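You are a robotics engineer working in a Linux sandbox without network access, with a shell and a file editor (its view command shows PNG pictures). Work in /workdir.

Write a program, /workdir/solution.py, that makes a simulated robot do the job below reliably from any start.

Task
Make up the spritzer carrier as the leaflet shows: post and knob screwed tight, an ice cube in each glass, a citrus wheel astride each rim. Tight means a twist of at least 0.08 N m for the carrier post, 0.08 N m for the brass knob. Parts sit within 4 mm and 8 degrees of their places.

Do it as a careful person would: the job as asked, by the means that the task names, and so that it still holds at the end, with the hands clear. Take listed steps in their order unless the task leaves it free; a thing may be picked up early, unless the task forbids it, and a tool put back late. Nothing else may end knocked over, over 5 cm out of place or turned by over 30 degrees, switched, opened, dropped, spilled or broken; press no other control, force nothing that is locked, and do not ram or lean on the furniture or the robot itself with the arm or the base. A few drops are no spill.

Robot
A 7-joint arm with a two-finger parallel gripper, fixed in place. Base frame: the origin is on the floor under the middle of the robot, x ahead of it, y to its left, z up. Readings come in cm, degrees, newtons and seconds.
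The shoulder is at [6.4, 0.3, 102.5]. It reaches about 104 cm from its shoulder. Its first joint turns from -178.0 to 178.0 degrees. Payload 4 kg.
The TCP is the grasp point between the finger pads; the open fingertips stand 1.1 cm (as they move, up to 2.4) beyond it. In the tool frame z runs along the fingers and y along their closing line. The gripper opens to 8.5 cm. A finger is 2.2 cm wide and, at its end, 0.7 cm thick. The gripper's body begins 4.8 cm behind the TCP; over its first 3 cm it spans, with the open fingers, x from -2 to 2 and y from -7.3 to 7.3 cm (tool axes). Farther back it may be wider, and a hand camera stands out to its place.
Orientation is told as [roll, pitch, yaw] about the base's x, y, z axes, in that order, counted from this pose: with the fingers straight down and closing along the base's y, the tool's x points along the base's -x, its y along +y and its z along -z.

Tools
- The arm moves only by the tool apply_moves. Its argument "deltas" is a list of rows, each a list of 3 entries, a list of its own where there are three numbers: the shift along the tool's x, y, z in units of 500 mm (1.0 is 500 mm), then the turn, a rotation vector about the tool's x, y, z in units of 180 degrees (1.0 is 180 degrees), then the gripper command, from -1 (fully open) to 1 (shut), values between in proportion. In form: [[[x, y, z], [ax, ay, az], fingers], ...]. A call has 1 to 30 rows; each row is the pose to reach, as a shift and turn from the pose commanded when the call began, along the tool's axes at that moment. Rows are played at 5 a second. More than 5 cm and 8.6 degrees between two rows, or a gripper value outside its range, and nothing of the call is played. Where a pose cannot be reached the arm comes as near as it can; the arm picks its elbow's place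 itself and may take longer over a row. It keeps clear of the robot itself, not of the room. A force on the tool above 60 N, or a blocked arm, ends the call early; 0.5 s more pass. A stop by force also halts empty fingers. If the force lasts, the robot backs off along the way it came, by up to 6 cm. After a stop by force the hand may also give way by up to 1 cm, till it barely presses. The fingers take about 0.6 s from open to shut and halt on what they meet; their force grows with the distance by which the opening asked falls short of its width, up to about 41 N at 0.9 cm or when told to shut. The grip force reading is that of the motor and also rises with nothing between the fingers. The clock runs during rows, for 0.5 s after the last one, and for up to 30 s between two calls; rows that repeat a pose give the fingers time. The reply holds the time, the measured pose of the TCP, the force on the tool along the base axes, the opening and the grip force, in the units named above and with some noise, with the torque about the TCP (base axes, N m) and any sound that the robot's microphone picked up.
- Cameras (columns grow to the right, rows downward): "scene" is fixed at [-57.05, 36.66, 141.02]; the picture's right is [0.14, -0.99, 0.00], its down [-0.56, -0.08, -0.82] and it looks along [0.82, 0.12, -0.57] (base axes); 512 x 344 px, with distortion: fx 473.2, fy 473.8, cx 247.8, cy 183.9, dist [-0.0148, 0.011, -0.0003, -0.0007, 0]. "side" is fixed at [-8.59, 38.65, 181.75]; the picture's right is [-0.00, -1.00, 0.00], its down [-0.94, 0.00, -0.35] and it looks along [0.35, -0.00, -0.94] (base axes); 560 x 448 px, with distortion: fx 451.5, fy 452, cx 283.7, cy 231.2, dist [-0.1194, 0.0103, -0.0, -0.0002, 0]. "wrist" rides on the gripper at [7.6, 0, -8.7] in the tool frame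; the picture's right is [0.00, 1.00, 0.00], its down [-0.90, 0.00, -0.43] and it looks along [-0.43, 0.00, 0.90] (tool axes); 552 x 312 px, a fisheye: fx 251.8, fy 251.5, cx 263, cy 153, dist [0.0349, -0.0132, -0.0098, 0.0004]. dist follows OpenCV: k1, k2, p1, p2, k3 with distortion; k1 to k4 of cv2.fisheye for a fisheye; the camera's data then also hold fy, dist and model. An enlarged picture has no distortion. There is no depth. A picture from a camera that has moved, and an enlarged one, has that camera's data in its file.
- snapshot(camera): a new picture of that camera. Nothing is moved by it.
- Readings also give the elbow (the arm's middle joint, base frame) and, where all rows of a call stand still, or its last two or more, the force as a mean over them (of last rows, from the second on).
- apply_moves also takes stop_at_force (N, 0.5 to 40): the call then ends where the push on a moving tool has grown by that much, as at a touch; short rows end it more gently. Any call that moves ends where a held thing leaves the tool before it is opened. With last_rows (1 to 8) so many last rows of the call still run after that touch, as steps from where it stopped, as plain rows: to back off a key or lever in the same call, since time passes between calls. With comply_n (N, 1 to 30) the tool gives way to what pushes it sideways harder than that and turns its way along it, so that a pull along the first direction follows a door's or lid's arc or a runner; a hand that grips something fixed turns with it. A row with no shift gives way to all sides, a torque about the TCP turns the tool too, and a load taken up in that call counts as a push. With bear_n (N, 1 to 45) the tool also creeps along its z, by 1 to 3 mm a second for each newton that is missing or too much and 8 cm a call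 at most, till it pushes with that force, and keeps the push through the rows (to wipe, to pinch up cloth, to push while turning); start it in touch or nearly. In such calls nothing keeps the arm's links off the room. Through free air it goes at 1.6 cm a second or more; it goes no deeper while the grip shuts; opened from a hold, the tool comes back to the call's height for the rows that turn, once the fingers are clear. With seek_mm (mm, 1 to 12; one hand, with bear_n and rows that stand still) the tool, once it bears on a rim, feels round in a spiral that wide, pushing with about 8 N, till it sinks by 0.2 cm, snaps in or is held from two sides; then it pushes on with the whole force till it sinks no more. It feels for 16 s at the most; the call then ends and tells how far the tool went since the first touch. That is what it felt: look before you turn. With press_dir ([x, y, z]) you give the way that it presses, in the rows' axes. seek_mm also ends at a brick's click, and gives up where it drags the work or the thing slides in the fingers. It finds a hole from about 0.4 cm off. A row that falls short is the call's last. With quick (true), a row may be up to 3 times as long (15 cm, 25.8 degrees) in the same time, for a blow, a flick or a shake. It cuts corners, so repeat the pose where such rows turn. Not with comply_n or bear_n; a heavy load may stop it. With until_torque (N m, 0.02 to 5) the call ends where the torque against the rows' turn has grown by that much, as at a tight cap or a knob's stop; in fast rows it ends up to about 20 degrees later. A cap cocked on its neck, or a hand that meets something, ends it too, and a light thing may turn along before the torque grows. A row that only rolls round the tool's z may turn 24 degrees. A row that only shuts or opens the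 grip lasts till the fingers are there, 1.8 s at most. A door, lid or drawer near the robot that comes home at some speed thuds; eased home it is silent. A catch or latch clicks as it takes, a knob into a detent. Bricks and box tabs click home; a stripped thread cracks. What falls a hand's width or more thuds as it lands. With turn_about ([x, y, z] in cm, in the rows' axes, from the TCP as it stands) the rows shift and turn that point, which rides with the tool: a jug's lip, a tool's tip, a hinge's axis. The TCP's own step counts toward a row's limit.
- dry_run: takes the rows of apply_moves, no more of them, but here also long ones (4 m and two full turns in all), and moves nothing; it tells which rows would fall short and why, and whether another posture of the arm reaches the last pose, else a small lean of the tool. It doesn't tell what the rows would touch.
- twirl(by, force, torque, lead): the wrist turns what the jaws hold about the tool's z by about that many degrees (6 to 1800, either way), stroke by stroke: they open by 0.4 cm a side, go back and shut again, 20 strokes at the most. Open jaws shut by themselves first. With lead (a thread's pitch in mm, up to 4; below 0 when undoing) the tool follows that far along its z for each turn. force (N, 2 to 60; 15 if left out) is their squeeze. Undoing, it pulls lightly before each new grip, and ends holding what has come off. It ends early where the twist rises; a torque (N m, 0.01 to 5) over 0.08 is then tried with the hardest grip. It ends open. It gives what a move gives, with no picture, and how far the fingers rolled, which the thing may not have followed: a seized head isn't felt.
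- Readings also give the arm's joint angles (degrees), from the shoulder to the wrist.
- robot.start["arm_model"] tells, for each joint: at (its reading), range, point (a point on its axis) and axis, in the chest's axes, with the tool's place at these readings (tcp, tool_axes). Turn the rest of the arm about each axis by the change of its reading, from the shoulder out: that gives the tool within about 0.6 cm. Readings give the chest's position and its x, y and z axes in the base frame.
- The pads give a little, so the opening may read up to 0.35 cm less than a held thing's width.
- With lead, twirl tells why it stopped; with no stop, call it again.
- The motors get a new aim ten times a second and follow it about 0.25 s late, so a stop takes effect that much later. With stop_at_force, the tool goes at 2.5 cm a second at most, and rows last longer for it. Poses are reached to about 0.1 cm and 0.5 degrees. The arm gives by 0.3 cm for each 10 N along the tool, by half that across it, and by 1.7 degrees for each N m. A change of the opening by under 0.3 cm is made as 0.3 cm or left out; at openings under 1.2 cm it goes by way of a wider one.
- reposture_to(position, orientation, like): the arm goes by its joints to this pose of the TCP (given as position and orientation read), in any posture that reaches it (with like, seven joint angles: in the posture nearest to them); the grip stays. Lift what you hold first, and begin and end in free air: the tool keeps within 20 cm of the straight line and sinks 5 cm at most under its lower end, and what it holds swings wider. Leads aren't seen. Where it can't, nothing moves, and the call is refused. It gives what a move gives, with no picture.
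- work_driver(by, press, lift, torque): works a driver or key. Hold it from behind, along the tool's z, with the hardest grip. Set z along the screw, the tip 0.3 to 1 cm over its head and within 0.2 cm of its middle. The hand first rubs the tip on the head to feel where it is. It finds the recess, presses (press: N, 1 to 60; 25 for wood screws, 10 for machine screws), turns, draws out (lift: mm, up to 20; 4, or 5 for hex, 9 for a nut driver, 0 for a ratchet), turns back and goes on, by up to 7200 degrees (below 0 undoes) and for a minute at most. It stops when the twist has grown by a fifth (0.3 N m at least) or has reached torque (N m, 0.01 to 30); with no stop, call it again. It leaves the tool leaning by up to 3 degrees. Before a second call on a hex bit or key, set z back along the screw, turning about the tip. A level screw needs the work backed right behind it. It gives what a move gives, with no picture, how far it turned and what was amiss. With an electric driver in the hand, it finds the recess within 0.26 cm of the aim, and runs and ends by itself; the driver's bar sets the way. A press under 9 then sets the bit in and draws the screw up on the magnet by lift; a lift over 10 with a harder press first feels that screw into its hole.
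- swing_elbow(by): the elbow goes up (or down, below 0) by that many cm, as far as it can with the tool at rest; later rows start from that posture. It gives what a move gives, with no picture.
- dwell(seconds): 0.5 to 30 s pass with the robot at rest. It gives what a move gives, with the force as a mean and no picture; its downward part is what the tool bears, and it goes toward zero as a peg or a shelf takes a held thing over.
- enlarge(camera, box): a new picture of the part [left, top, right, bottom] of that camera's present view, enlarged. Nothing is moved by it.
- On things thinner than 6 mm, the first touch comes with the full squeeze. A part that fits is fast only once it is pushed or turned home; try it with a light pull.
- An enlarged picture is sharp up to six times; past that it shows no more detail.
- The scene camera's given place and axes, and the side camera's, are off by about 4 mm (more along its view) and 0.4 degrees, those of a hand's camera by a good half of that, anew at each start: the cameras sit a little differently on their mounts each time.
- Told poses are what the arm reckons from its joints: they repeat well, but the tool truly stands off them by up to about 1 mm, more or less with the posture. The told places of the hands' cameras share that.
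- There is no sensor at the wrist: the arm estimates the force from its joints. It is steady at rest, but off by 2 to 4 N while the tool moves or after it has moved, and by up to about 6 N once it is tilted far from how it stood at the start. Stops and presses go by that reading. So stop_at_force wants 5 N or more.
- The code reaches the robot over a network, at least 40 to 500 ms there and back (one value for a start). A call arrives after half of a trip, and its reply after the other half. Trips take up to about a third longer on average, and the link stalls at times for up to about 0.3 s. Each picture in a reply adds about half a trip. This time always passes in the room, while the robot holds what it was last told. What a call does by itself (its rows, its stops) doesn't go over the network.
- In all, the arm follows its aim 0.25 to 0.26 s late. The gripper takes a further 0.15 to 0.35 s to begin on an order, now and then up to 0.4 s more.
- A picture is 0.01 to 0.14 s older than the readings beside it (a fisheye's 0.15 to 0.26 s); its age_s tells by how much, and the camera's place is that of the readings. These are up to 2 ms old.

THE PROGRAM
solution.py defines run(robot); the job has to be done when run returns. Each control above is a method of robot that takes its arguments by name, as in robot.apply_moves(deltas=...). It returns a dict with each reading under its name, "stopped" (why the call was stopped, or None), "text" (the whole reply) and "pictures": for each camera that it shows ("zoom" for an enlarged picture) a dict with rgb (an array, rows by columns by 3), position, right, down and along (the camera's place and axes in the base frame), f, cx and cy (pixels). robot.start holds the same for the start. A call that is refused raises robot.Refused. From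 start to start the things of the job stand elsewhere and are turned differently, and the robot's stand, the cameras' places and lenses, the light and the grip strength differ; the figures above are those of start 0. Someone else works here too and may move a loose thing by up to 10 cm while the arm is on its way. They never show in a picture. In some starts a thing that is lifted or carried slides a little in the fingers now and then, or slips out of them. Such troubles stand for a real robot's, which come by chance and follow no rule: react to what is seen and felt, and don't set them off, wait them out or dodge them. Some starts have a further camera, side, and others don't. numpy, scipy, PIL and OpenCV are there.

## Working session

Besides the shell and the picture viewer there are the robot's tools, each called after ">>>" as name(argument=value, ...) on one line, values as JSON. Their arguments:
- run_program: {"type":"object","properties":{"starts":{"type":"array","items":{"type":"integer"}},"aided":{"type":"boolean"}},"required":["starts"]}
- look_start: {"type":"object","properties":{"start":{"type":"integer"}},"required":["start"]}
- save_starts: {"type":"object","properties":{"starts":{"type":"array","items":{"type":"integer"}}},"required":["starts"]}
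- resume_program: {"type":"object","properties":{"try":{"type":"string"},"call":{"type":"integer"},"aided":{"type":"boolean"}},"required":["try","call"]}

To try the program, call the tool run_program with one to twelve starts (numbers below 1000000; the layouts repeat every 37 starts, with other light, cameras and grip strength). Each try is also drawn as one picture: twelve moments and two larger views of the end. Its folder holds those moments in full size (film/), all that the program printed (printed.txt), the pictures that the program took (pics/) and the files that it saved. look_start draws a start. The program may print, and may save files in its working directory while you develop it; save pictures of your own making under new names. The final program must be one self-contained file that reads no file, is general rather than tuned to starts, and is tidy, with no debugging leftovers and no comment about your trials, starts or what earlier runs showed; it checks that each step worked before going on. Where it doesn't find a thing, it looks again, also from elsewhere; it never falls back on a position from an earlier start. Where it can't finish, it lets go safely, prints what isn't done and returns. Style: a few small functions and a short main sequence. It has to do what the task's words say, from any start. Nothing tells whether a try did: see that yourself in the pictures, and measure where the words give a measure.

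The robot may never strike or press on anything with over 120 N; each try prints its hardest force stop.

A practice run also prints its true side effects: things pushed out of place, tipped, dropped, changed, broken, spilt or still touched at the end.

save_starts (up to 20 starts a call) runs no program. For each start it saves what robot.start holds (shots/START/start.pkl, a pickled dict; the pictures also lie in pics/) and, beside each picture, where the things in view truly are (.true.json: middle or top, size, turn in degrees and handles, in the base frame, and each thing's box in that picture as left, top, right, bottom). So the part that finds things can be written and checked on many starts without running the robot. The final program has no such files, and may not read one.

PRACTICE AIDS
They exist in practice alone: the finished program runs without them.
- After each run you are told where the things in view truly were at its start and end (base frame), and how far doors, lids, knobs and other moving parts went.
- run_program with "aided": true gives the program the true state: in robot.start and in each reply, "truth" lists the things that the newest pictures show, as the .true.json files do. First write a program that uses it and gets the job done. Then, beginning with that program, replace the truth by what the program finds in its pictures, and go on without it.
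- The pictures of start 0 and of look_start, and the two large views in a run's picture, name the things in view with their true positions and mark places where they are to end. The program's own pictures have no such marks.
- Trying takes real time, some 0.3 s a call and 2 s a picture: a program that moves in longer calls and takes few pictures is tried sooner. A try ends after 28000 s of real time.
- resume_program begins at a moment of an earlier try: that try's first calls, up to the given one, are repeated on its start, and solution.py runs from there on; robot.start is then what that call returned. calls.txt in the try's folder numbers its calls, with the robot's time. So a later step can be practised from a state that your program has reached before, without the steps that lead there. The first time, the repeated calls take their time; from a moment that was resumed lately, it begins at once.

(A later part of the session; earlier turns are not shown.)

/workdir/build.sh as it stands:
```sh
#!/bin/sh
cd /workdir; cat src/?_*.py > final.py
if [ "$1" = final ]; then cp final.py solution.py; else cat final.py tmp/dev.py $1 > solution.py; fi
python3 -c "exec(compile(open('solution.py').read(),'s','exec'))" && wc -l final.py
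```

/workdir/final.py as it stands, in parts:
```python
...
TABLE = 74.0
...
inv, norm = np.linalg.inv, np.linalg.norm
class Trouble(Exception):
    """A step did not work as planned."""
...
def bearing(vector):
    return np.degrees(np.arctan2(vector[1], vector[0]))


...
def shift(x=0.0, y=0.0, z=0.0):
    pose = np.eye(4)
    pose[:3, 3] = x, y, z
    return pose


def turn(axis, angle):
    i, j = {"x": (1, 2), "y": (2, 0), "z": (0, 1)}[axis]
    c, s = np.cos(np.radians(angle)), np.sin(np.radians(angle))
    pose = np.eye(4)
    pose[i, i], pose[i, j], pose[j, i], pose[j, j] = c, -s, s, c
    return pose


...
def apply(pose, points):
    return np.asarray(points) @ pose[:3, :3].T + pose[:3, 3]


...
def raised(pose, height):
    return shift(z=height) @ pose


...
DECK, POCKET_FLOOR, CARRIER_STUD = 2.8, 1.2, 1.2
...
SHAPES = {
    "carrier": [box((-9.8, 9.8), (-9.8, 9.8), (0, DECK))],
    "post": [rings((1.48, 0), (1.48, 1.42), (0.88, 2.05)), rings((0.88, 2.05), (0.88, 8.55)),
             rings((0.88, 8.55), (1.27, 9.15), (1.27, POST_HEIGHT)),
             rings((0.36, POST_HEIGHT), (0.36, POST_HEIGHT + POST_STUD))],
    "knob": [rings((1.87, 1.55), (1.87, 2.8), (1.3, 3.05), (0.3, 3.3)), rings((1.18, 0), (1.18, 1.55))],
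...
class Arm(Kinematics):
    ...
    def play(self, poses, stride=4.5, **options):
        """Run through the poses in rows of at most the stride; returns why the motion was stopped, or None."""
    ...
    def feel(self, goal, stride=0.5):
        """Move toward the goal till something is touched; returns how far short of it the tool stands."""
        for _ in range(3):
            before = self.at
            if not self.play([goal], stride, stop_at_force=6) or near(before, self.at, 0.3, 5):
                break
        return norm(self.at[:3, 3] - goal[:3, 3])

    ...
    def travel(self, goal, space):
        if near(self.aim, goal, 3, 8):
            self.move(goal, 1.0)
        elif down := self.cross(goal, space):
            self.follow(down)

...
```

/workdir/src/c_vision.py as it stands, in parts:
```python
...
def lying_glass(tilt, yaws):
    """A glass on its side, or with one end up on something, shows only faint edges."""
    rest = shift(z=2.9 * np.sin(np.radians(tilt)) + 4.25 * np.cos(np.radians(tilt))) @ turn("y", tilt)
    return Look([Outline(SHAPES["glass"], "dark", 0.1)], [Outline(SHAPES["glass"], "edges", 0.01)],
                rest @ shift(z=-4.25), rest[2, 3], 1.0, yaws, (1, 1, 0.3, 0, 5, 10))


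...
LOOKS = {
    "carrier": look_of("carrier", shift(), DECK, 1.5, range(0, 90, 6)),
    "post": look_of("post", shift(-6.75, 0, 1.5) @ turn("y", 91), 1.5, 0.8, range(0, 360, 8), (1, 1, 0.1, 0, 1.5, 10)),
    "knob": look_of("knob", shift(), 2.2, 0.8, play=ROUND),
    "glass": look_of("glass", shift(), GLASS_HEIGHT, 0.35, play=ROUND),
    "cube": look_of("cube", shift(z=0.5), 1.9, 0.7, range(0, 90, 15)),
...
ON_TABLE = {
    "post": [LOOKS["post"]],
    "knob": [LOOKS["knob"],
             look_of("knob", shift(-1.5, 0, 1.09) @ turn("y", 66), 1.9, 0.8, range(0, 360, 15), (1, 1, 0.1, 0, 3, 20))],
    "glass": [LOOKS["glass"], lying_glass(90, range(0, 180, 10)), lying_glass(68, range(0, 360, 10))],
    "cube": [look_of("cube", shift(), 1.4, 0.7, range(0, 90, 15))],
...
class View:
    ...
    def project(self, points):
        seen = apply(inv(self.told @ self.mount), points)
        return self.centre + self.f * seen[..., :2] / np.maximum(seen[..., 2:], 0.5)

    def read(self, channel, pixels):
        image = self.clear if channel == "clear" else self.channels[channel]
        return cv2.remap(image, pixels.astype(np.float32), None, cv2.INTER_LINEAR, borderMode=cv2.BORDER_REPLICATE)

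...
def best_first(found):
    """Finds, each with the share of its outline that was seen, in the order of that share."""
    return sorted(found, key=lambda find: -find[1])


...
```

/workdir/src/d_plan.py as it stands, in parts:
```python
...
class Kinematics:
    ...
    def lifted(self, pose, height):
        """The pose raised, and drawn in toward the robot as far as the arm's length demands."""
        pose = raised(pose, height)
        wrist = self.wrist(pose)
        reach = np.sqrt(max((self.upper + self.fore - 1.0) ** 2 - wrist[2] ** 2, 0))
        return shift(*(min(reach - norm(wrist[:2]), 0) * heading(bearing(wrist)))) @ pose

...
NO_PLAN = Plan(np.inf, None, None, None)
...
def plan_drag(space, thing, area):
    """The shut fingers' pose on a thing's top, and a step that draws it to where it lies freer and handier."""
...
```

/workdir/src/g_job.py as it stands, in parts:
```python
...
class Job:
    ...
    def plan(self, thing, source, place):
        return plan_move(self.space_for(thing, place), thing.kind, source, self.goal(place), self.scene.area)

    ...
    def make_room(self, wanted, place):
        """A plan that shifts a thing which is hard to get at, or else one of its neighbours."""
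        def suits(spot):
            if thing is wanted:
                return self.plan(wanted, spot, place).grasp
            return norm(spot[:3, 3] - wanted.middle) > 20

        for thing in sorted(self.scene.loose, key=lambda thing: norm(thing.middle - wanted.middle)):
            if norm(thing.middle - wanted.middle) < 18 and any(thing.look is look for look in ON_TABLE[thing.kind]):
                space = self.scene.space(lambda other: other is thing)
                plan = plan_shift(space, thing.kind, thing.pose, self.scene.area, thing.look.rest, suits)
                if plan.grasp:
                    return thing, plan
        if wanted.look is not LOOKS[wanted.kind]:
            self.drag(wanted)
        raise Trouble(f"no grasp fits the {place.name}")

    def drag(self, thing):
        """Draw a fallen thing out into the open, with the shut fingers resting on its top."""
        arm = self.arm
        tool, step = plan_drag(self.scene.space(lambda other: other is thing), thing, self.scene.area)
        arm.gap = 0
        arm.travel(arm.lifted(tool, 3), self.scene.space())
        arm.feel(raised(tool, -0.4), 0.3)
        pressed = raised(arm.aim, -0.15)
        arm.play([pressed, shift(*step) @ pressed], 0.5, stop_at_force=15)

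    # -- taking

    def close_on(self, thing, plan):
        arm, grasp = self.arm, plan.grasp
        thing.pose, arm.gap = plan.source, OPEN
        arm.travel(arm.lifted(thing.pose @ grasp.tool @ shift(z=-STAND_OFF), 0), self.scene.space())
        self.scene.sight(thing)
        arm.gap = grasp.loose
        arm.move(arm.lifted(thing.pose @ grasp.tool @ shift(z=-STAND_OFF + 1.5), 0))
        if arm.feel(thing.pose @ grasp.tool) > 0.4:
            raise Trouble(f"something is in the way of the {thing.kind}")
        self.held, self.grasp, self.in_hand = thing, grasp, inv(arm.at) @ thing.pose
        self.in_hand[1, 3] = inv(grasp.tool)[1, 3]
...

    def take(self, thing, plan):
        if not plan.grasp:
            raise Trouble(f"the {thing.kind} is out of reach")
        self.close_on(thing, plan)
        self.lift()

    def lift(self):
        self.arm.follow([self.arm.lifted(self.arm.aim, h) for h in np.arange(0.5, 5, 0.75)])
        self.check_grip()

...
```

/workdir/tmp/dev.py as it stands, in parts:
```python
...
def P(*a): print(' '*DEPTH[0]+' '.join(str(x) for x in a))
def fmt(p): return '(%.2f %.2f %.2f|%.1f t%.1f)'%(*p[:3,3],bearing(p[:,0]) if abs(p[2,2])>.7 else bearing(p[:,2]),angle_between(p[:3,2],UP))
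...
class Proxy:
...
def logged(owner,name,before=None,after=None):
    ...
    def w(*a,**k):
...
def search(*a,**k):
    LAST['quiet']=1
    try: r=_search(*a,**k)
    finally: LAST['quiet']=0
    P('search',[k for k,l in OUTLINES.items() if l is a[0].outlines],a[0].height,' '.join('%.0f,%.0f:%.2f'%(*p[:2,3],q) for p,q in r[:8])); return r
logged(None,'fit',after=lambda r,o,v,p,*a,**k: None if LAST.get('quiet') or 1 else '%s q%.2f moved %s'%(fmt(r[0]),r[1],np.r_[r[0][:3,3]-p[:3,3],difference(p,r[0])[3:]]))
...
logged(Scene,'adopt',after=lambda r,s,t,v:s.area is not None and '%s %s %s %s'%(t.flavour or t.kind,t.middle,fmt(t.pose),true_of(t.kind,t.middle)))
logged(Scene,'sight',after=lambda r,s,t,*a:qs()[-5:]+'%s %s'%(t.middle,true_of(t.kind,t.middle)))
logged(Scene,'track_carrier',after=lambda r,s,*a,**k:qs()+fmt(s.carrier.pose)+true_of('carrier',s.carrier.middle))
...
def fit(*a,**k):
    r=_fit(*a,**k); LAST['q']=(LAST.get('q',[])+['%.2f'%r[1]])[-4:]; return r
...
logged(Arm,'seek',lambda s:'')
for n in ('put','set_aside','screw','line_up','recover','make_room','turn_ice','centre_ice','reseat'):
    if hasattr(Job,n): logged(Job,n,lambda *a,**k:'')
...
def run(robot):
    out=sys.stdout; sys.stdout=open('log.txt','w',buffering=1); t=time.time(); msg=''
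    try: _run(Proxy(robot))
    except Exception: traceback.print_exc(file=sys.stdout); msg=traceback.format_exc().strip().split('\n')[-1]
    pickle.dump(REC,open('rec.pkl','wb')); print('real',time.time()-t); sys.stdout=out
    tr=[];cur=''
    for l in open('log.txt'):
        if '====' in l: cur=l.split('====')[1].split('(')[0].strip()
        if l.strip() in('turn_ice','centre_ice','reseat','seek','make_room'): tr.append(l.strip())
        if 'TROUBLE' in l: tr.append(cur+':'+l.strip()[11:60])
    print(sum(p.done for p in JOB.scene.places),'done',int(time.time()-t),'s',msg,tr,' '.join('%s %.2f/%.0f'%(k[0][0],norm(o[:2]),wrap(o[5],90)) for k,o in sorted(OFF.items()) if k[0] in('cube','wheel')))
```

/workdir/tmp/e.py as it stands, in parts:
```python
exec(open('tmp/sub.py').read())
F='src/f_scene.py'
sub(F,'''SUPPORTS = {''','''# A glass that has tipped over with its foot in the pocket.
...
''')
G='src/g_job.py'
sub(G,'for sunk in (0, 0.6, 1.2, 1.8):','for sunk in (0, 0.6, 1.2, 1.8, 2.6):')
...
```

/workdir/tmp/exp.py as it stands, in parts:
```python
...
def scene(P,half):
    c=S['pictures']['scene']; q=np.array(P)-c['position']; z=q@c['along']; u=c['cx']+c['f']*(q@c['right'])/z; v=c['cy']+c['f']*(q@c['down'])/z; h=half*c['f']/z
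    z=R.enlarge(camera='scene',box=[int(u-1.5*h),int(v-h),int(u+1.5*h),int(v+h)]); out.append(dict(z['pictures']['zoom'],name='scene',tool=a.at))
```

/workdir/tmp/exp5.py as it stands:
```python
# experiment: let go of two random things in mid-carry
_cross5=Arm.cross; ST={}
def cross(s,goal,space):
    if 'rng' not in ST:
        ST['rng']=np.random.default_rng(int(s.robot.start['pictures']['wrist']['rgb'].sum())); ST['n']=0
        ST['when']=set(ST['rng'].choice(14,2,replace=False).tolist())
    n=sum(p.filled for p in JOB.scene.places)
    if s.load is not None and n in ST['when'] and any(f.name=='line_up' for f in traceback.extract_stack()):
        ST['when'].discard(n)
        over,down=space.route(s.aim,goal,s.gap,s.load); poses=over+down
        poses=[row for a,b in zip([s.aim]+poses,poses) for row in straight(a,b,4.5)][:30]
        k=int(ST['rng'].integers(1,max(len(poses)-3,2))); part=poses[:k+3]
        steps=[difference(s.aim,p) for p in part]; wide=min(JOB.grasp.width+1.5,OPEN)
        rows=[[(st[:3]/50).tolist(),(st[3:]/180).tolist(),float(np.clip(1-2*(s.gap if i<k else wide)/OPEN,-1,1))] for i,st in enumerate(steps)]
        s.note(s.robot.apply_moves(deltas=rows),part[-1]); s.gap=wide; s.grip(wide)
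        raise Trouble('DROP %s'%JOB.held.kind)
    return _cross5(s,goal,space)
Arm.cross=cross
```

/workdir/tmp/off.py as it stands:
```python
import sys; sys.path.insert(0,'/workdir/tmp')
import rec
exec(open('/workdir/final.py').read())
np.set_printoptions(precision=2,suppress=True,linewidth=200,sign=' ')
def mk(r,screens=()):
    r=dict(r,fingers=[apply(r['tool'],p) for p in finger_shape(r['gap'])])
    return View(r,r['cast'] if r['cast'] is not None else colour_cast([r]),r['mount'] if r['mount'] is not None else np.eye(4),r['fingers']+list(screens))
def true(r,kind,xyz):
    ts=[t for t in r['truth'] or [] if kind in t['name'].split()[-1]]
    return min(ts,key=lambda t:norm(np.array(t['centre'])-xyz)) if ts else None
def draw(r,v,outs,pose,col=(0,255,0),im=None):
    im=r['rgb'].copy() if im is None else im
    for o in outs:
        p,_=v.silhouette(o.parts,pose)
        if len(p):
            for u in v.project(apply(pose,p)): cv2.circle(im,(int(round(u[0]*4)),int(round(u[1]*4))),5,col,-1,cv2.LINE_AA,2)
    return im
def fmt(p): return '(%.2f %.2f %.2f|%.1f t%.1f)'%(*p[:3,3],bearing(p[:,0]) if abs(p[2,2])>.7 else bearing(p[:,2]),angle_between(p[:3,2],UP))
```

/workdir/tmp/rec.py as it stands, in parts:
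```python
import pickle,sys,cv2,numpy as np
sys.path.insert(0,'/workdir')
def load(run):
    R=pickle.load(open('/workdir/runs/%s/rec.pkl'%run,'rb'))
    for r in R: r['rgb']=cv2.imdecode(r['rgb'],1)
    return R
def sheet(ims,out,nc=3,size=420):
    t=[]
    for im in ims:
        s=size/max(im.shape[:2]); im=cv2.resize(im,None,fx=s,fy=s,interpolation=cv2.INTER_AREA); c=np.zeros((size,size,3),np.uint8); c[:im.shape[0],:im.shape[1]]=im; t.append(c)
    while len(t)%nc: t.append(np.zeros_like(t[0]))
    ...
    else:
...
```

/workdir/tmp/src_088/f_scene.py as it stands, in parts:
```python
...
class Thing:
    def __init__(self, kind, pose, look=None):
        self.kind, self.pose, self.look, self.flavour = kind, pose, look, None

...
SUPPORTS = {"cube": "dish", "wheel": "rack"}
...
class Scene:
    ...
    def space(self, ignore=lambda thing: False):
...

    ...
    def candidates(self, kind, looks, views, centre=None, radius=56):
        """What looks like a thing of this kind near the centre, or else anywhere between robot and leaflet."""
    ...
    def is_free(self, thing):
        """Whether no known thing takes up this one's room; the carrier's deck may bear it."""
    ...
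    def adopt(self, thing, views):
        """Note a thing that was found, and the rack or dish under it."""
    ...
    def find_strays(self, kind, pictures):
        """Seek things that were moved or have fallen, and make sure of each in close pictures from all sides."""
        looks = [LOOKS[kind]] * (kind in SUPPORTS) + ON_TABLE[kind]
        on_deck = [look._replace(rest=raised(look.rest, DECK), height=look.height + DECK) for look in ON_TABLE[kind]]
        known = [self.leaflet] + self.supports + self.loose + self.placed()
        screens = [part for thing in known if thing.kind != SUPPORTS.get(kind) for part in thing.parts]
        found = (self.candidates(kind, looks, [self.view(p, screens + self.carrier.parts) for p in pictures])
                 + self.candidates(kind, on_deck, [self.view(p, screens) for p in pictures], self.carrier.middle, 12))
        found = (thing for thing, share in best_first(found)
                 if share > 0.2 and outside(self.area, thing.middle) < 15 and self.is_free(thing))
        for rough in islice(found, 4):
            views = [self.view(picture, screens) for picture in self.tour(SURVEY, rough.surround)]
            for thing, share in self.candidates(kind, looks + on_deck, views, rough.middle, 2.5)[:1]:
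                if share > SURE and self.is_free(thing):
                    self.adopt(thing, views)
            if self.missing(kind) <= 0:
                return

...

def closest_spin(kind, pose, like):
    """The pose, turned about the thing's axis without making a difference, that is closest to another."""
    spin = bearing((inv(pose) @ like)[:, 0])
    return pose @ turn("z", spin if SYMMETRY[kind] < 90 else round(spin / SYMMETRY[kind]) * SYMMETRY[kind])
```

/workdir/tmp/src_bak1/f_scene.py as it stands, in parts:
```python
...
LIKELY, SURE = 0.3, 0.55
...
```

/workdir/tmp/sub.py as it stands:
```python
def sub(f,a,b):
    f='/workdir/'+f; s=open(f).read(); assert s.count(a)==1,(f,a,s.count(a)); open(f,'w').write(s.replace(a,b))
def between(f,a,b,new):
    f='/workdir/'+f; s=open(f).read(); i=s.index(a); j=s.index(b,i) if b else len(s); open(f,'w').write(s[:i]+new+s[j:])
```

```bash
cd /workdir && for s in 2 5 7; do echo == $s; grep  "EXP\|adopt\|stop_at_force': 15" runs/091_start$s/log.txt | cut -c1-200; done
```

```text
== 2
EXP before cube (28.36 49.07 74.00|-24.5 t0.0) TRUE [28.4, 49.0, 75.4] y-115.0 t0 z[74.0, 76.8]
EXP step [-5.2  3.   0. ]
#44 apply_m 14 {'stop_at_force': 15} t 102.9 r51 [23.34, 51.81, 79.01] F [-1.9, 0.0, 6.9] gap 0.0 14.4 q73,47,4,84,-4,48,-37 
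EXP after TRUE [23.3, 51.9, 75.4] y-115.0 t0 z[74.0, 76.8]
  -> adopt cube [ 23.39  51.87  75.4 ] (23.39 51.87 74.00|65.3 t0.0) TRUE [23.3, 51.9, 75.4] y-115.0 t0 z[74.0, 76.8]
EXP before wheel (32.36 51.07 76.38|62.7 t0.0) TRUE [32.3, 51.1, 76.4] y63.0 t0 z[74.0, 78.7]
EXP step [-3.  -5.2  0. ]
#103 apply_m 14 {'stop_at_force': 15} t 216.0 r108 [29.33, 45.84, 80.56] F [1.8, 0.4, -0.3] gap 0.0 19.9 q73,43,17,91,-16,47,-49 
EXP after TRUE [31.2, 49.0, 76.4] y59.0 t58 z[73.1, 79.7]
  -> adopt lime [ 31.22  49.03  76.4 ] (31.22 49.03 76.40|-120.4 t56.0) TRUE [31.2, 49.0, 76.4] y59.0 t58 z[73.1, 79.7]
EXP before wheel (31.22 49.03 76.40|-120.4 t56.0) TRUE [31.2, 49.0, 76.4] y59.0 t58 z[73.1, 79.7]
EXP step [ 5.2  3.   0. ]
#150 apply_m 14 {'stop_at_force': 15} t 302.5 r156 [36.23, 51.6, 80.93] F [0.2, 0.7, -2.2] gap 0.0 13.6 q66,51,12,70,-11,58,-51 
EXP after TRUE [32.9, 47.4, 74.4] y-13.0 t90 z[74.0, 74.8]
  -> adopt lime [ 32.93  47.34  74.5 ] (32.93 47.34 74.50|-102.9 t90.7) TRUE [32.9, 47.4, 74.4] y-13.0 t90 z[74.0, 74.8]
EXP before wheel (32.93 47.34 74.50|-102.9 t90.7) TRUE [32.9, 47.4, 74.4] y-13.0 t90 z[74.0, 74.8]
EXP step [ 0.  6.  0.]
#197 apply_m 14 {'stop_at_force': 15} t 386.6 r206 [33.01, 53.28, 77.17] F [1.3, -4.1, 7.3] gap 0.0 15.4 q59,55,-7,71,7,54,36 
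EXP after TRUE [32.8, 51.9, 74.4] y-12.0 t90 z[74.0, 74.8]
  -> adopt lime [ 32.9   51.82  74.48] (32.90 51.82 74.48|-102.0 t90.4) TRUE [32.8, 51.9, 74.4] y-12.0 t90 z[74.0, 74.8]
== 5
EXP before cube (23.01 57.04 74.00|-16.6 t0.0) TRUE [23.1, 57.2, 75.4] y-106.0 t0 z[74.0, 76.8]
EXP step [-0. -6.  0.]
#43 apply_m 14 {'stop_at_force': 15} t 96.2 r50 [23.28, 50.93, 78.92] F [0.2, 3.0, 6.1] gap 0.0 32.3 q73,46,3,86,-3,46,-38 
EXP after TRUE [23.1, 51.2, 75.4] y-106.0 t0 z[74.0, 76.8]
  -> adopt cube [ 23.05  51.16  75.4 ] (23.05 51.16 74.00|-16.0 t0.0) TRUE [23.1, 51.2, 75.4] y-106.0 t0 z[74.0, 76.8]
EXP before wheel (61.01 37.04 76.38|33.9 t0.0) TRUE [61.1, 37.0, 76.4] y34.0 t0 z[74.0, 78.7]
EXP step [-5.2  3.   0. ]
#102 apply_m 14 {'stop_at_force': 15} t 192.7 r102 [55.83, 40.05, 80.61] F [-0.6, -1.2, -0.5] gap 0.0 31.7 q43,57,12,58,-11,65,-32 
EXP after TRUE [59.2, 38.8, 74.4] y47.0 t90 z[74.0, 74.8]
  -> adopt lime [ 59.12  38.77  74.57] (59.12 38.77 74.57|134.4 t91.0) TRUE [59.2, 38.8, 74.4] y47.0 t90 z[74.0, 74.8]
EXP before wheel (59.12 38.77 74.57|134.4 t91.0) TRUE [59.2, 38.8, 74.4] y47.0 t90 z[74.0, 74.8]
EXP step [-4.24  4.24  0.  ]
#148 apply_m 13 {'stop_at_force': 15} t 264.4 r146 [54.85, 42.6, 77.09] F [0.2, -1.5, 6.3] gap 0.0 33.1 q46,61,12,56,-11,62,-34 
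EXP after TRUE [56.7, 41.4, 74.4] y47.0 t90 z[74.0, 74.8]
  -> adopt lime [ 56.67  41.33  74.56] (56.67 41.33 74.56|135.4 t90.7) TRUE [56.7, 41.4, 74.4] y47.0 t90 z[74.0, 74.8]
EXP before wheel (56.67 41.33 74.56|135.4 t90.7) TRUE [56.7, 41.4, 74.4] y47.0 t90 z[74.0, 74.8]
EXP step [ 1.55 -5.8   0.  ]
#194 apply_m 14 {'stop_at_force': 15} t 336.5 r192 [58.18, 35.63, 77.07] F [0.3, 2.6, 5.5] gap 0.0 32.6 q39,59,11,61,-11,59,-27 
EXP after TRUE [57.7, 37.6, 74.4] y47.0 t90 z[74.0, 74.8]
  -> adopt lime [ 57.66  37.53  74.52] (57.66 37.53 74.52|135.9 t90.5) TRUE [57.7, 37.6, 74.4] y47.0 t90 z[74.0, 74.8]
== 7
EXP before cube (39.35 44.57 74.00|-36.8 t0.0) TRUE [39.3, 44.6, 75.4] y-127.0 t0 z[74.0, 76.8]
EXP step [ 5.8  -1.55  0.  ]
#44 apply_m 14 {'stop_at_force': 15} t 94.2 r49 [45.16, 42.75, 79.01] F [-3.5, -0.7, 6.5] gap 0.0 35.3 q48,51,2,75,-2,52,44 
EXP after TRUE [44.1, 43.3, 75.4] y-124.0 t0 z[74.0, 76.8]
  -> adopt cube [ 44.14  43.19  75.4 ] (44.14 43.19 74.00|55.2 t0.0) TRUE [44.1, 43.3, 75.4] y-124.0 t0 z[74.0, 76.8]
EXP before wheel (33.35 58.57 76.38|65.0 t0.0) TRUE [33.3, 58.6, 76.4] y65.0 t0 z[74.0, 78.7]
EXP step [-5.2 -3.   0. ]
#103 apply_m 13 {'stop_at_force': 15} t 193.5 r101 [28.13, 55.6, 80.61] F [1.4, -1.2, -0.2] gap 0.0 33.4 q74,52,13,70,-12,58,-59 
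EXP after TRUE [28.6, 54.0, 74.4] y-107.0 t90 z[74.0, 74.8]
  -> adopt lime [ 28.68  53.9   74.49] (28.68 53.90 74.49|-16.6 t89.0) TRUE [28.6, 54.0, 74.4] y-107.0 t90 z[74.0, 74.8]
EXP before wheel (28.68 53.90 74.49|-16.6 t89.0) TRUE [28.6, 54.0, 74.4] y-107.0 t90 z[74.0, 74.8]
EXP step [ 5.2  3.   0. ]
#150 apply_m 13 {'stop_at_force': 15} t 270.4 r146 [33.55, 57.48, 77.38] F [-1.4, -0.4, 6.8] gap 0.0 32.1 q78,69,27,43,-14,79,-121 
EXP after TRUE [31.6, 55.6, 74.4] y-107.0 t90 z[74.0, 74.8]
  -> adopt lime [ 31.67  55.44  74.44] (31.67 55.44 74.44|-17.6 t89.1) TRUE [31.6, 55.6, 74.4] y-107.0 t90 z[74.0, 74.8]
  -> adopt glass [ 20.84  50.85  78.25] (20.84 50.85 74.00|0.0 t0.0) TRUE [20.8, 50.9, 78.2] y102.0 t0 z[74.0, 82.5]
EXP before wheel (31.67 55.44 74.44|-17.6 t89.1) TRUE [31.6, 55.6, 74.4] y-107.0 t90 z[74.0, 74.8]
EXP step [-0. -6.  0.]
#213 apply_m 13 {'stop_at_force': 15} t 367.1 r209 [31.81, 49.92, 77.14] F [-0.6, 2.0, 6.3] gap 0.0 35.1 q68,50,11,81,-12,48,-53 
EXP after TRUE [31.7, 51.6, 74.4] y-107.0 t90 z[74.0, 74.8]
  -> adopt lime [ 31.74  51.51  74.43] (31.74 51.51 74.43|-16.1 t89.3) TRUE [31.7, 51.6, 74.4] y-107.0 t90 z[74.0, 74.8]
```

```bash
cd /workdir && python3 - <<'E'
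exec(open('tmp/sub.py').read())
sub('src/g_job.py','''        if wanted.look is not LOOKS[wanted.kind]:
            self.drag(wanted)
        raise Trouble(f"no grasp fits the {place.name}")

    def drag(self, thing):
        """Draw a fallen thing out into the open, with the shut fingers resting on its top."""
        arm = self.arm
        tool, step = plan_drag(self.scene.space(lambda other: other is thing), thing, self.scene.area)
        arm.gap = 0
        arm.travel(arm.lifted(tool, 3), self.scene.space())
        arm.feel(raised(tool, -0.4), 0.3)
        pressed = raised(arm.aim, -0.15)
        arm.play([pressed, shift(*step) @ pressed], 0.5, stop_at_force=15)
''','''        return wanted, NO_PLAN
''')
sub('src/g_job.py','''    def take(self, thing, plan):
        if not plan.grasp:
            raise Trouble(f"the {thing.kind} is out of reach")
        self.close_on(thing, plan)
        self.lift()
''','''    def drag(self, thing):
        """Draw a thing out into the open, with the shut fingers resting on its top."""
        arm = self.arm
        tool, step = plan_drag(self.scene.space(lambda other: other is thing), thing, self.scene.area)
        arm.gap, thing.tries = 0, 0
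        arm.travel(arm.lifted(tool, 3), self.scene.space())
        arm.feel(raised(tool, -0.4), 0.3)
        pressed = raised(arm.aim, -0.15)
        arm.play([pressed, shift(*step) @ pressed], 0.5, stop_at_force=15)

    def take(self, thing, plan):
        """Pick a thing up. One that has fallen to where no grasp fits, or works, is dragged out instead."""
        thing.tries += 1
        if thing.look is not LOOKS[thing.kind] and (thing.tries > 2 or not plan.grasp):
            self.drag(thing)
            raise Trouble(f"the {thing.kind} had to be dragged out")
        if not plan.grasp:
            raise Trouble(f"the {thing.kind} is out of reach")
        self.close_on(thing, plan)
        thing.tries = 0
        self.lift()
''')
sub('src/f_scene.py','self.kind, self.pose, self.look, self.flavour = kind, pose, look, None','self.kind, self.pose, self.look, self.flavour, self.tries = kind, pose, look, None, 0')
sub('src/f_scene.py','''            for thing, share in self.candidates(kind, looks + on_deck, views, rough.middle, 2.5)[:1]:
                if share > SURE and self.is_free(thing):
                    self.adopt(thing, views)
''','''            finds = self.candidates(kind, looks + on_deck, views, rough.middle, 2.5)
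            sure = [thing for thing, share in finds if share > max(SURE, finds[0][1] - 0.1)]
            plainest = min(sure, key=lambda thing: thing.look.play[3], default=None)
            if plainest and self.is_free(plainest):
                self.adopt(plainest, views)
''')
sub('tmp/dev.py',"'centre_ice','reseat'):","'centre_ice','reseat','drag'):")
E
./build.sh; cat > tmp/lg.py <<'E'
exec(open('/workdir/tmp/off.py').read())
R=rec.load('090_start241'); c=np.array((58.7,42.1,78.3))
ii=[i for i,r in enumerate(R) if 'find_strays' in r['where']]
best=None
for k in range(0,min(len(ii),7*16),7):
    vs=[mk(R[i],[apply(R[i]['carrier'],SHAPES['carrier'][0])][:0]) for i in ii[k:k+7]]
    inview=sum(v.read('clear',v.project(c[None])[None])[0,0]>.5 for v in vs)
    out=[]
    for yaw in range(0,360,30):
        for t in (68,):
            look=lying_glass(t,(0,)); fr=shift(*c[:2],TABLE)@turn('z',yaw)
            out.append(fit(look.outlines,vs,fr@look.rest,look.play,look.blur,fr))
    p,q=best_first(out)[0]
    s=[(q2,p2) for look in ON_TABLE['glass'][1:] for p2,q2 in search(look,vs,c,2.5,2)]
    s=max(s,key=lambda a:a[0]) if s else (0,p)
    print(ii[k],inview,fmt(p),'%.2f'%q,'| search %.2f'%s[0],fmt(s[1]))
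    if best is None or q>best[0]: best=(q,p,ii[k:k+7],vs)
q,p,jj,vs=best
rec.sheet([draw(R[i],v,ON_TABLE['glass'][1].outlines,p) for i,v in zip(jj,vs)][:6],'/workdir/tmp/a.png',3,330)
E
python3 tmp/lg.py
```

```text
1606 final.py
37 5 (61.69 43.69 76.58|-152.5 t63.1) 0.59 | search 0.24 (58.66 37.96 76.29|103.1 t63.2)
44 6 (61.65 43.72 76.47|-152.0 t62.5) 0.60 | search 0.26 (57.73 38.28 77.33|111.1 t76.6)
51 6 (61.67 43.72 76.46|-151.7 t62.8) 0.60 | search 0.28 (57.71 37.91 76.58|79.4 t67.4)
58 6 (61.68 43.71 76.51|-151.9 t63.0) 0.60 | search 0.35 (54.67 37.90 77.04|42.0 t87.9)
72 6 (61.65 43.72 76.53|-152.1 t62.9) 0.56 | search 0.32 (52.80 39.57 76.90|22.5 t86.4)
79 6 (61.66 43.71 76.49|-152.0 t62.6) 0.56 | search 0.24 (57.99 38.13 76.79|92.3 t65.9)
86 6 (61.64 43.71 76.49|-151.9 t62.6) 0.60 | search 0.36 (54.73 38.63 76.99|37.9 t88.2)
93 6 (61.65 43.74 76.55|-151.9 t62.9) 0.57 | search 0.25 (58.97 38.26 76.86|109.2 t70.1)
112 0 (54.76 42.10 76.69|0.0 t68.0) 0.00 | search 0.00 (54.76 42.10 76.69|0.0 t68.0)
119 6 (61.66 43.72 76.48|-152.1 t62.4) 0.59 | search 0.38 (54.52 38.30 76.82|38.7 t87.9)
126 6 (61.65 43.78 76.56|-151.3 t63.4) 0.57 | search 0.32 (54.80 37.68 77.00|44.3 t86.8)
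133 6 (61.68 43.70 76.48|-152.2 t62.7) 0.57 | search 0.25 (57.99 38.19 76.81|92.7 t65.8)
147 6 (61.62 43.74 76.49|-151.9 t62.4) 0.56 | search 0.33 (54.81 37.72 77.24|44.0 t89.6)
154 6 (61.65 43.69 76.50|-152.2 t62.5) 0.61 | search 0.25 (57.96 38.26 76.85|92.3 t62.3)
161 6 (61.66 43.73 76.47|-151.4 t62.9) 0.58 | search 0.34 (52.92 39.65 77.08|22.7 t87.6)
168 2 (61.60 44.08 76.62|-148.9 t64.5) 0.55 | search 0.34 (55.01 37.89 77.13|75.8 t73.8)
```

View /workdir/tmp/a.png

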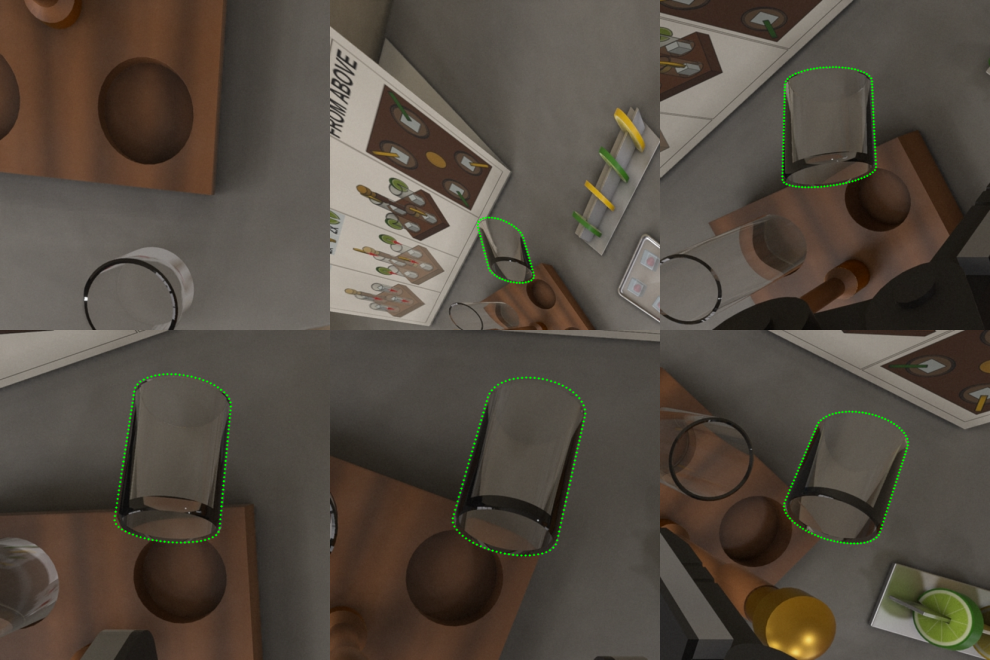

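```bash
cd /workdir && cat > tmp/lg.py <<'E'
exec(open('/workdir/tmp/off.py').read())
R=rec.load('090_start241'); c=np.array((58.7,42.1,78.3))
ii=[i for i,r in enumerate(R) if 'find_strays' in r['where']]
for k in (0,7,14,28,42):
    for off in ((0,0,0),(1.5,1,0)):
        vs=[mk(R[i],[apply(R[i]['carrier'],SHAPES['carrier'][0])]) for i in ii[k:k+7]]
        vs0=[mk(R[i]) for i in ii[k:k+7]]
        o=[]
        for look in ON_TABLE['glass'][1:]+[lying_glass(62,range(0,360,10))]:
            for p2,q2 in search(look,vs,c+off,2.5,2)[:1]:
                p3,q3=fit(look.outlines,vs0,p2,look.play,1.0,shift(*apply(p2,[0,0,4.25]))@turn('z',bearing(p2[:,2])))
                o.append('%.2f %s refit %.2f'%(q2,fmt(p2),q3))
        print(ii[k],' | '.join(o))
E
python3 tmp/lg.py
```

```text
37 0.29 (59.64 37.87 76.48|131.8 t85.7) refit 0.30 | 0.19 (56.91 38.06 76.72|47.2 t70.9) refit 0.23 | 0.24 (58.69 38.02 76.04|98.9 t56.0) refit 0.29
37 0.22 (63.71 38.59 77.22|145.4 t88.1) refit 0.23 | 0.18 (55.23 43.17 76.68|30.4 t65.2) refit 0.21 | 0.24 (58.69 38.02 76.04|98.9 t56.0) refit 0.29
44 0.36 (52.47 39.95 78.36|20.8 t95.0) refit 0.34 | 0.20 (58.56 38.04 76.25|100.8 t60.0) refit 0.24 | 0.25 (58.21 38.16 76.45|96.2 t57.5) refit 0.24
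44 0.16 (64.28 39.89 76.48|169.3 t85.0) refit 0.18 | 0.22 (58.21 37.80 76.21|90.0 t61.1) refit 0.24 | 0.21 (58.11 38.02 76.33|89.3 t59.8) refit 0.25
51 0.36 (53.77 37.77 76.83|38.6 t85.4) refit 0.31 | 0.21 (59.94 38.59 76.66|150.8 t63.7) refit 0.30 | 0.26 (56.70 40.85 77.43|29.9 t72.9) refit 0.28
51 0.31 (54.86 38.49 77.50|39.7 t90.9) refit 0.33 | 0.20 (55.96 42.06 77.24|42.0 t74.4) refit 0.25 | 0.25 (58.37 38.06 76.24|94.7 t57.6) refit 0.26
72 0.20 (58.20 38.46 77.49|104.5 t97.3) refit 0.26 | 0.21 (56.91 37.46 77.00|85.0 t69.6) refit 0.25 | 0.22 (58.94 38.14 76.21|107.2 t56.2) refit 0.27
72 0.20 (58.80 39.10 77.02|107.6 t88.8) refit 0.25 | 0.26 (58.44 37.93 76.11|93.8 t58.6) refit 0.26 | 0.26 (58.62 38.02 76.03|99.3 t55.6) refit 0.28
86 0.29 (52.45 40.65 77.79|13.0 t94.4) refit 0.39 | 0.21 (57.54 37.64 76.71|87.6 t62.4) refit 0.27 | 0.25 (56.89 40.73 77.37|32.7 t73.6) refit 0.29
86 0.18 (58.28 39.30 77.18|91.1 t91.5) refit 0.23 | 0.26 (58.33 37.90 76.20|91.4 t60.2) refit 0.32 | 0.27 (58.40 37.98 76.20|93.9 t58.6) refit 0.29
```

```bash
cd /workdir && cat > tmp/lg.py <<'E'
exec(open('/workdir/tmp/off.py').read())
import time
R=rec.load('090_start241'); c=np.array((58.7,42.1,78.3))
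ii=[i for i,r in enumerate(R) if 'find_strays' in r['where']]
look=ON_TABLE['glass'][2]
for k in (0,14,42):
    vs=[mk(R[i]) for i in ii[k:k+7]]
    for off in ((0,0,0),(1.5,1,0),(-2,-0.5,0)):
        t=time.time()
        a=best_first(f for yaw in look.yaws[::3] for f in search(look._replace(yaws=(yaw,)),vs,c+off,2.5,2))[0]; t1=time.time()
        o=[]
        for yaw in look.yaws[::3]:
            fr=shift(*(c+off)[:2],TABLE)@turn('z',yaw); p,q=fit(look.outlines,vs,fr@look.rest,(2,2,0.3,0,5,15),2.0,fr)
            o.append(fit(look.outlines,vs,p,look.play,1.0,shift(*apply(p,[0,0,4.25]))@turn('z',bearing(p[:,2]))))
        b=best_first(o)[0]
        print(ii[k],off,'%.2f'%a[1],fmt(a[0]),'%.1fs'%(t1-t),'| wide %.2f'%b[1],fmt(b[0]),'%.1fs'%(time.time()-t1))
E
python3 tmp/lg.py
```

```text
37 (0, 0, 0) 0.59 (61.69 43.68 76.57|-152.5 t63.0) 0.6s | wide 0.59 (61.68 43.69 76.56|-152.5 t62.8) 0.8s
37 (1.5, 1, 0) 0.38 (54.62 43.81 76.70|-25.0 t67.7) 0.4s | wide 0.42 (63.93 44.82 75.47|-152.7 t64.2) 0.8s
37 (-2, -0.5, 0) 0.59 (61.69 43.68 76.57|-152.5 t63.0) 0.8s | wide 0.59 (61.68 43.69 76.56|-152.4 t62.8) 0.8s
51 (0, 0, 0) 0.61 (61.66 43.71 76.45|-151.8 t62.7) 0.8s | wide 0.61 (61.67 43.70 76.45|-151.8 t62.7) 0.9s
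51 (1.5, 1, 0) 0.61 (61.66 43.71 76.46|-151.8 t62.8) 0.7s | wide 0.50 (63.78 44.91 75.39|-151.2 t64.0) 0.8s
51 (-2, -0.5, 0) 0.61 (61.66 43.71 76.45|-151.8 t62.7) 0.8s | wide 0.61 (61.66 43.71 76.45|-151.8 t62.7) 0.9s
86 (0, 0, 0) 0.59 (61.64 43.72 76.50|-151.9 t62.7) 0.8s | wide 0.60 (61.64 43.71 76.49|-151.9 t62.6) 0.9s
86 (1.5, 1, 0) 0.59 (61.64 43.72 76.50|-151.9 t62.7) 0.7s | wide 0.46 (63.82 44.90 75.42|-151.6 t64.1) 0.8s
86 (-2, -0.5, 0) 0.59 (61.64 43.72 76.50|-151.9 t62.7) 0.8s | wide 0.59 (61.64 43.71 76.50|-151.9 t62.7) 0.8s
```

```bash
cd /workdir && python3 - <<'E'
exec(open('tmp/sub.py').read())
sub('src/f_scene.py','''            finds = self.candidates(kind, looks + on_deck, views, rough.middle, 2.5)
            sure = [thing for thing, share in finds if share > max(SURE, finds[0][1] - 0.1)]
            plainest = min(sure, key=lambda thing: thing.look.play[3], default=None)
            if plainest and self.is_free(plainest):
                self.adopt(plainest, views)
''','''            if (thing := confirm(rough, looks + on_deck, views)) and self.is_free(thing):
                self.adopt(thing, views)
''')
sub('src/f_scene.py','''def closest_spin(''','''def confirm(rough, looks, views):
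    """What close pictures show where a thing was roughly seen, or None. A leaning look has to fit clearly better."""
    finds = best_first((Thing(rough.kind, pose, look), share) for look in looks for yaw in look.yaws
                       for pose, share in search(look._replace(yaws=(yaw,)), views, rough.middle, 2.5, 2))
    sure = [thing for thing, share in finds if share > max(SURE, finds[0][1] - 0.1)]
    return min(sure, key=lambda thing: thing.look.play[3], default=None)


def closest_spin(''')
sub('tmp/dev.py',"    P('search',[k","    if len(a[0].yaws)>1 or a[3]>3: P('search',[k")
sub('tmp/dev.py',"logged(Scene,'sight'","""_bf=best_first
def best_first(f):
    r=_bf(f); LAST['bf']=r; return r
logged(None,'confirm',after=lambda r,rough,l,v:'%s -> %s best %s'%(rough.middle,r and fmt(r.pose),[(fmt(t.pose),'%.2f'%q) for t,q in LAST['bf'][:1]]))
logged(Scene,'sight'""")
sub('tmp/dev.py',"'centre_ice','reseat','drag'):","'centre_ice','reseat','drag'):")
sub('tmp/dev.py',"'reseat','seek','make_room')","'reseat','seek','drag')")
E
./build.sh; cat > tmp/cf.py <<'E'
# exhaustive confirmation on recorded close tours: look for false positives
exec(open('/workdir/tmp/off.py').read())
import glob,re,time,os
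from multiprocessing import Pool
def work(run):
    L=open('/workdir/runs/%s/log.txt'%run).read().split('\n')
    if not any('find_strays' in l for l in L): return []
    R=rec.load(run); out=[]; kind=None; kinds={}
    for l in L:
        if 'find_strays' in l and 'TROUBLE' not in l: kind=l.split()[-1]
        m=re.search(r'pic(\d+)',l)
        if m: kinds[int(m.group(1))]=kind
    ii=[i for i,r in enumerate(R) if 'find_strays' in r['where']]
    for k in range(0,min(len(ii),7*5),7):
        jj=ii[k:k+7]; vs=[mk(R[i]) for i in jj]; kind=kinds[jj[0]]
        A=np.array([np.eye(3)-np.outer(v.told[:3,2],v.told[:3,2]) for v in vs]); o=np.array([v.told[:3,3] for v in vs]); w=np.ones(len(vs))
        for _ in range(30):
            c=np.linalg.solve((A*w[:,None,None]).sum(0),np.einsum('i,ijk,ik->j',w,A,o)); w=1/(0.3+norm(np.einsum('ijk,ik->ij',A,c-o),axis=1))**2
        looks=[LOOKS[kind]]*(kind in SUPPORTS)+ON_TABLE[kind]; looks+=[l._replace(rest=raised(l.rest,DECK),height=l.height+DECK) for l in ON_TABLE[kind]]
        old=best_first([f for l in looks if l.play[3]==0 for f in search(l,vs,c,2.5,2)]+[(np.eye(4),0)])[0]; t=time.time()
        new=best_first([f for l in looks for y in l.yaws for f in search(l._replace(yaws=(y,)),vs,c,2.5,2)]+[(np.eye(4),0)])[0]
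        out.append('%s %d %s %s old %.2f new %.2f %s %.0fs %s'%(run,jj[0],kind,c.round(0),old[1],new[1],fmt(new[0]),time.time()-t,'<<<' if new[1]>.5 and new[1]>old[1]+.05 else ''))
    return out
runs=[os.path.basename(p) for p in sorted(glob.glob('/workdir/runs/08[6-9]_*')+glob.glob('/workdir/runs/090_*')) if os.path.exists(p+'/rec.pkl')]
with Pool(2) as p: res=sum(p.map(work,runs),[])
open('/workdir/tmp/cf.txt','w').write('\n'.join(res)); print(len(res)); print('\n'.join(r for r in res if '<<<' in r))
E
OMP_NUM_THREADS=1 timeout 570 python3 tmp/cf.py
```

```text
1611 final.py
49
090_start230 53 glass [  44.   29.  129.] old 0.59 new 0.69 (42.10 34.46 78.69|-52.2 t68.0) 1s <<<
090_start240 108 wheel [  32.   39.  127.] old 0.48 new 0.75 (31.43 37.70 79.22|83.1 t4.3) 2s <<<
090_start240 115 wheel [  30.   36.  117.] old 0.47 new 0.82 (31.42 37.69 79.20|82.4 t4.5) 2s <<<
```

```bash
cd /workdir && python3 - <<'E'
s=open('tmp/cf.py').read()
s=s.replace("A=np.array([np.eye(3)-np.outer(v.told[:3,2],v.told[:3,2]) for v in vs]);","D=[v.told[:3,:3]@np.r_[(np.array(v.clear.shape[::-1])/2-v.centre)/v.f,1] for v in vs]; A=np.array([np.eye(3)-np.outer(d,d)/(d@d) for d in D]);")
s=s.replace("        looks=[LOOKS","        c=c if abs(c[2]-77)<4 else (lambda ps:np.median(ps,axis=0))([o_+d*(77-o_[2])/d[2] for o_,d in zip(o,D)])\n        looks=[LOOKS")
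open('tmp/cf.py','w').write(s)
E
OMP_NUM_THREADS=1 timeout 570 python3 tmp/cf.py; awk '{print $3}' tmp/cf.txt | sort | uniq -c; grep glass tmp/cf.txt | cut -c5-130 | head -30
```

```text
49
088_start223 104 wheel [ 58.  52.  75.] old 0.67 new 0.75 (57.84 51.47 74.54|-26.4 t92.1) 4s <<<
090_start232 65 wheel [ 64.  34.  77.] old 0.44 new 0.54 (63.99 34.36 76.56|47.7 t3.0) 6s <<<
090_start233 49 glass [ 10.  76.  77.] old 0.52 new 0.77 (13.04 74.05 76.97|116.0 t89.9) 7s <<<
090_start234 105 wheel [ 61.  31.  78.] old 0.33 new 0.81 (60.80 31.23 77.04|33.4 t1.4) 6s <<<
090_start234 112 wheel [ 61.  31.  78.] old 0.43 new 0.71 (60.83 31.24 76.83|34.4 t1.2) 6s <<<
090_start234 119 wheel [ 62.  32.  78.] old 0.27 new 0.79 (60.82 31.14 76.95|32.0 t0.0) 6s <<<
090_start234 140 wheel [ 61.  31.  78.] old 0.32 new 0.80 (60.77 31.19 77.05|33.0 t1.7) 6s <<<
090_start238 104 wheel [ 30.  43.  76.] old 0.83 new 0.88 (29.61 42.91 74.53|-160.7 t87.2) 3s <<<
090_start239 50 knob [ 46.  58.  77.] old 0.30 new 0.77 (45.81 59.01 75.00|-67.6 t67.3) 2s <<<
090_start240 94 wheel [ 44.  29.  79.] old 0.23 new 0.69 (44.39 28.06 76.71|26.4 t16.8) 6s <<<
090_start240 101 wheel [ 44.  29.  78.] old 0.25 new 0.84 (44.37 28.01 76.62|27.4 t17.4) 6s <<<
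090_start240 108 wheel [ 44.  29.  76.] old 0.20 new 0.83 (44.36 27.99 76.61|25.7 t18.8) 6s <<<
090_start240 115 wheel [ 43.  28.  79.] old 0.30 new 0.88 (44.39 27.98 76.61|23.7 t20.2) 6s <<<
090_start240 129 wheel [ 44.  29.  78.] old 0.22 new 0.85 (44.43 27.98 76.62|25.3 t19.1) 7s <<<
      4 cube
     13 glass
     11 knob
      7 post
     14 wheel
start209 47 glass [ 13.  72.  80.] old 0.78 new 0.78 (12.94 71.99 74.00|0.0 t0.0) 7s 
start211 43 glass [ 12.  64.  79.] old 0.92 new 0.92 (12.15 64.08 74.00|0.0 t0.0) 8s 
start214 35 glass [  5.  50.  80.] old 0.88 new 0.88 (4.34 49.70 74.00|0.0 t0.0) 7s 
start226 37 glass [ 17.  55.  77.] old 0.87 new 0.87 (19.38 54.07 74.00|0.0 t0.0) 6s 
start237 35 glass [ 23.  53.  81.] old 0.87 new 0.87 (22.42 52.52 74.00|0.0 t0.0) 7s 
start230 53 glass [ 39.  45.  77.] old 0.86 new 0.86 (39.76 45.73 76.80|0.0 t0.0) 7s 
start233 49 glass [ 10.  76.  77.] old 0.52 new 0.77 (13.04 74.05 76.97|116.0 t89.9) 7s <<<
start238 33 glass [ 15.  49.  80.] old 0.86 new 0.86 (14.80 48.67 74.00|0.0 t0.0) 6s 
start241 37 glass [ 54.  45.  78.] old 0.34 new 0.40 (48.12 46.87 79.59|-33.1 t68.6) 6s 
start241 44 glass [ 64.  45.  78.] old 0.28 new 0.32 (67.56 45.38 79.36|139.1 t85.3) 6s 
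start241 51 glass [ 56.  37.  80.] old 0.35 new 0.38 (49.97 39.16 76.57|-5.5 t86.7) 8s 
start241 58 glass [ 57.  37.  79.] old 0.32 new 0.35 (50.48 35.11 77.42|23.4 t95.2) 7s 
start241 72 glass [ 65.  45.  78.] old 0.31 new 0.35 (68.11 46.44 79.56|152.4 t71.2) 6s 
```

```bash
cd /workdir && sed -i 's/search(l._replace(yaws=(y,)),vs,c,2.5,2)/search(l._replace(yaws=(y,)),vs,c,5,3)/' tmp/cf.py && cp tmp/cf.txt tmp/cf0.txt && OMP_NUM_THREADS=1 timeout 575 python3 tmp/cf.py >/dev/null; python3 - <<'E'
a=open('/workdir/tmp/cf0.txt').read().split('\n'); b=open('/workdir/tmp/cf.txt').read().split('\n')
for x,y in zip(a,b):
    p,q=(float(l.split('new ')[1][:4]) for l in (x,y))
    if abs(p-q)>.04 or q<.55: print(x[4:45],p,y.split('new ')[1])
E
```

```text
start241 20 post [ 38.  63.  77.] old 0.1 0.14 0.26 (33.58 73.62 75.54|-57.5 t91.3) 5s 
start234 126 wheel [ 23.  34.  78.] old 0 0.19 0.22 (25.60 30.27 76.19|134.0 t0.2) 1s 
start239 20 post [ 18.  67.  77.] old 0.0 0.0 0.00 (0.00 0.00 0.00|0.0 t0.0) 1s 
start241 37 glass [ 54.  45.  78.] old 0. 0.4 0.43 (51.91 41.45 76.72|101.5 t91.4) 12s 
start241 44 glass [ 64.  45.  78.] old 0. 0.32 0.38 (73.01 43.71 80.07|153.2 t77.0) 12s 
start241 51 glass [ 56.  37.  80.] old 0. 0.38 0.44 (48.49 37.76 77.27|24.4 t94.7) 12s 
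start241 58 glass [ 57.  37.  79.] old 0. 0.35 0.45 (60.94 43.29 77.06|-152.1 t66.1) 12s 
start241 72 glass [ 65.  45.  78.] old 0. 0.35 0.39 (72.28 43.23 79.68|145.0 t73.5) 10s 
```

```bash
cd /workdir && ./build.sh tmp/exp5.py
```

```text
1611 final.py
```

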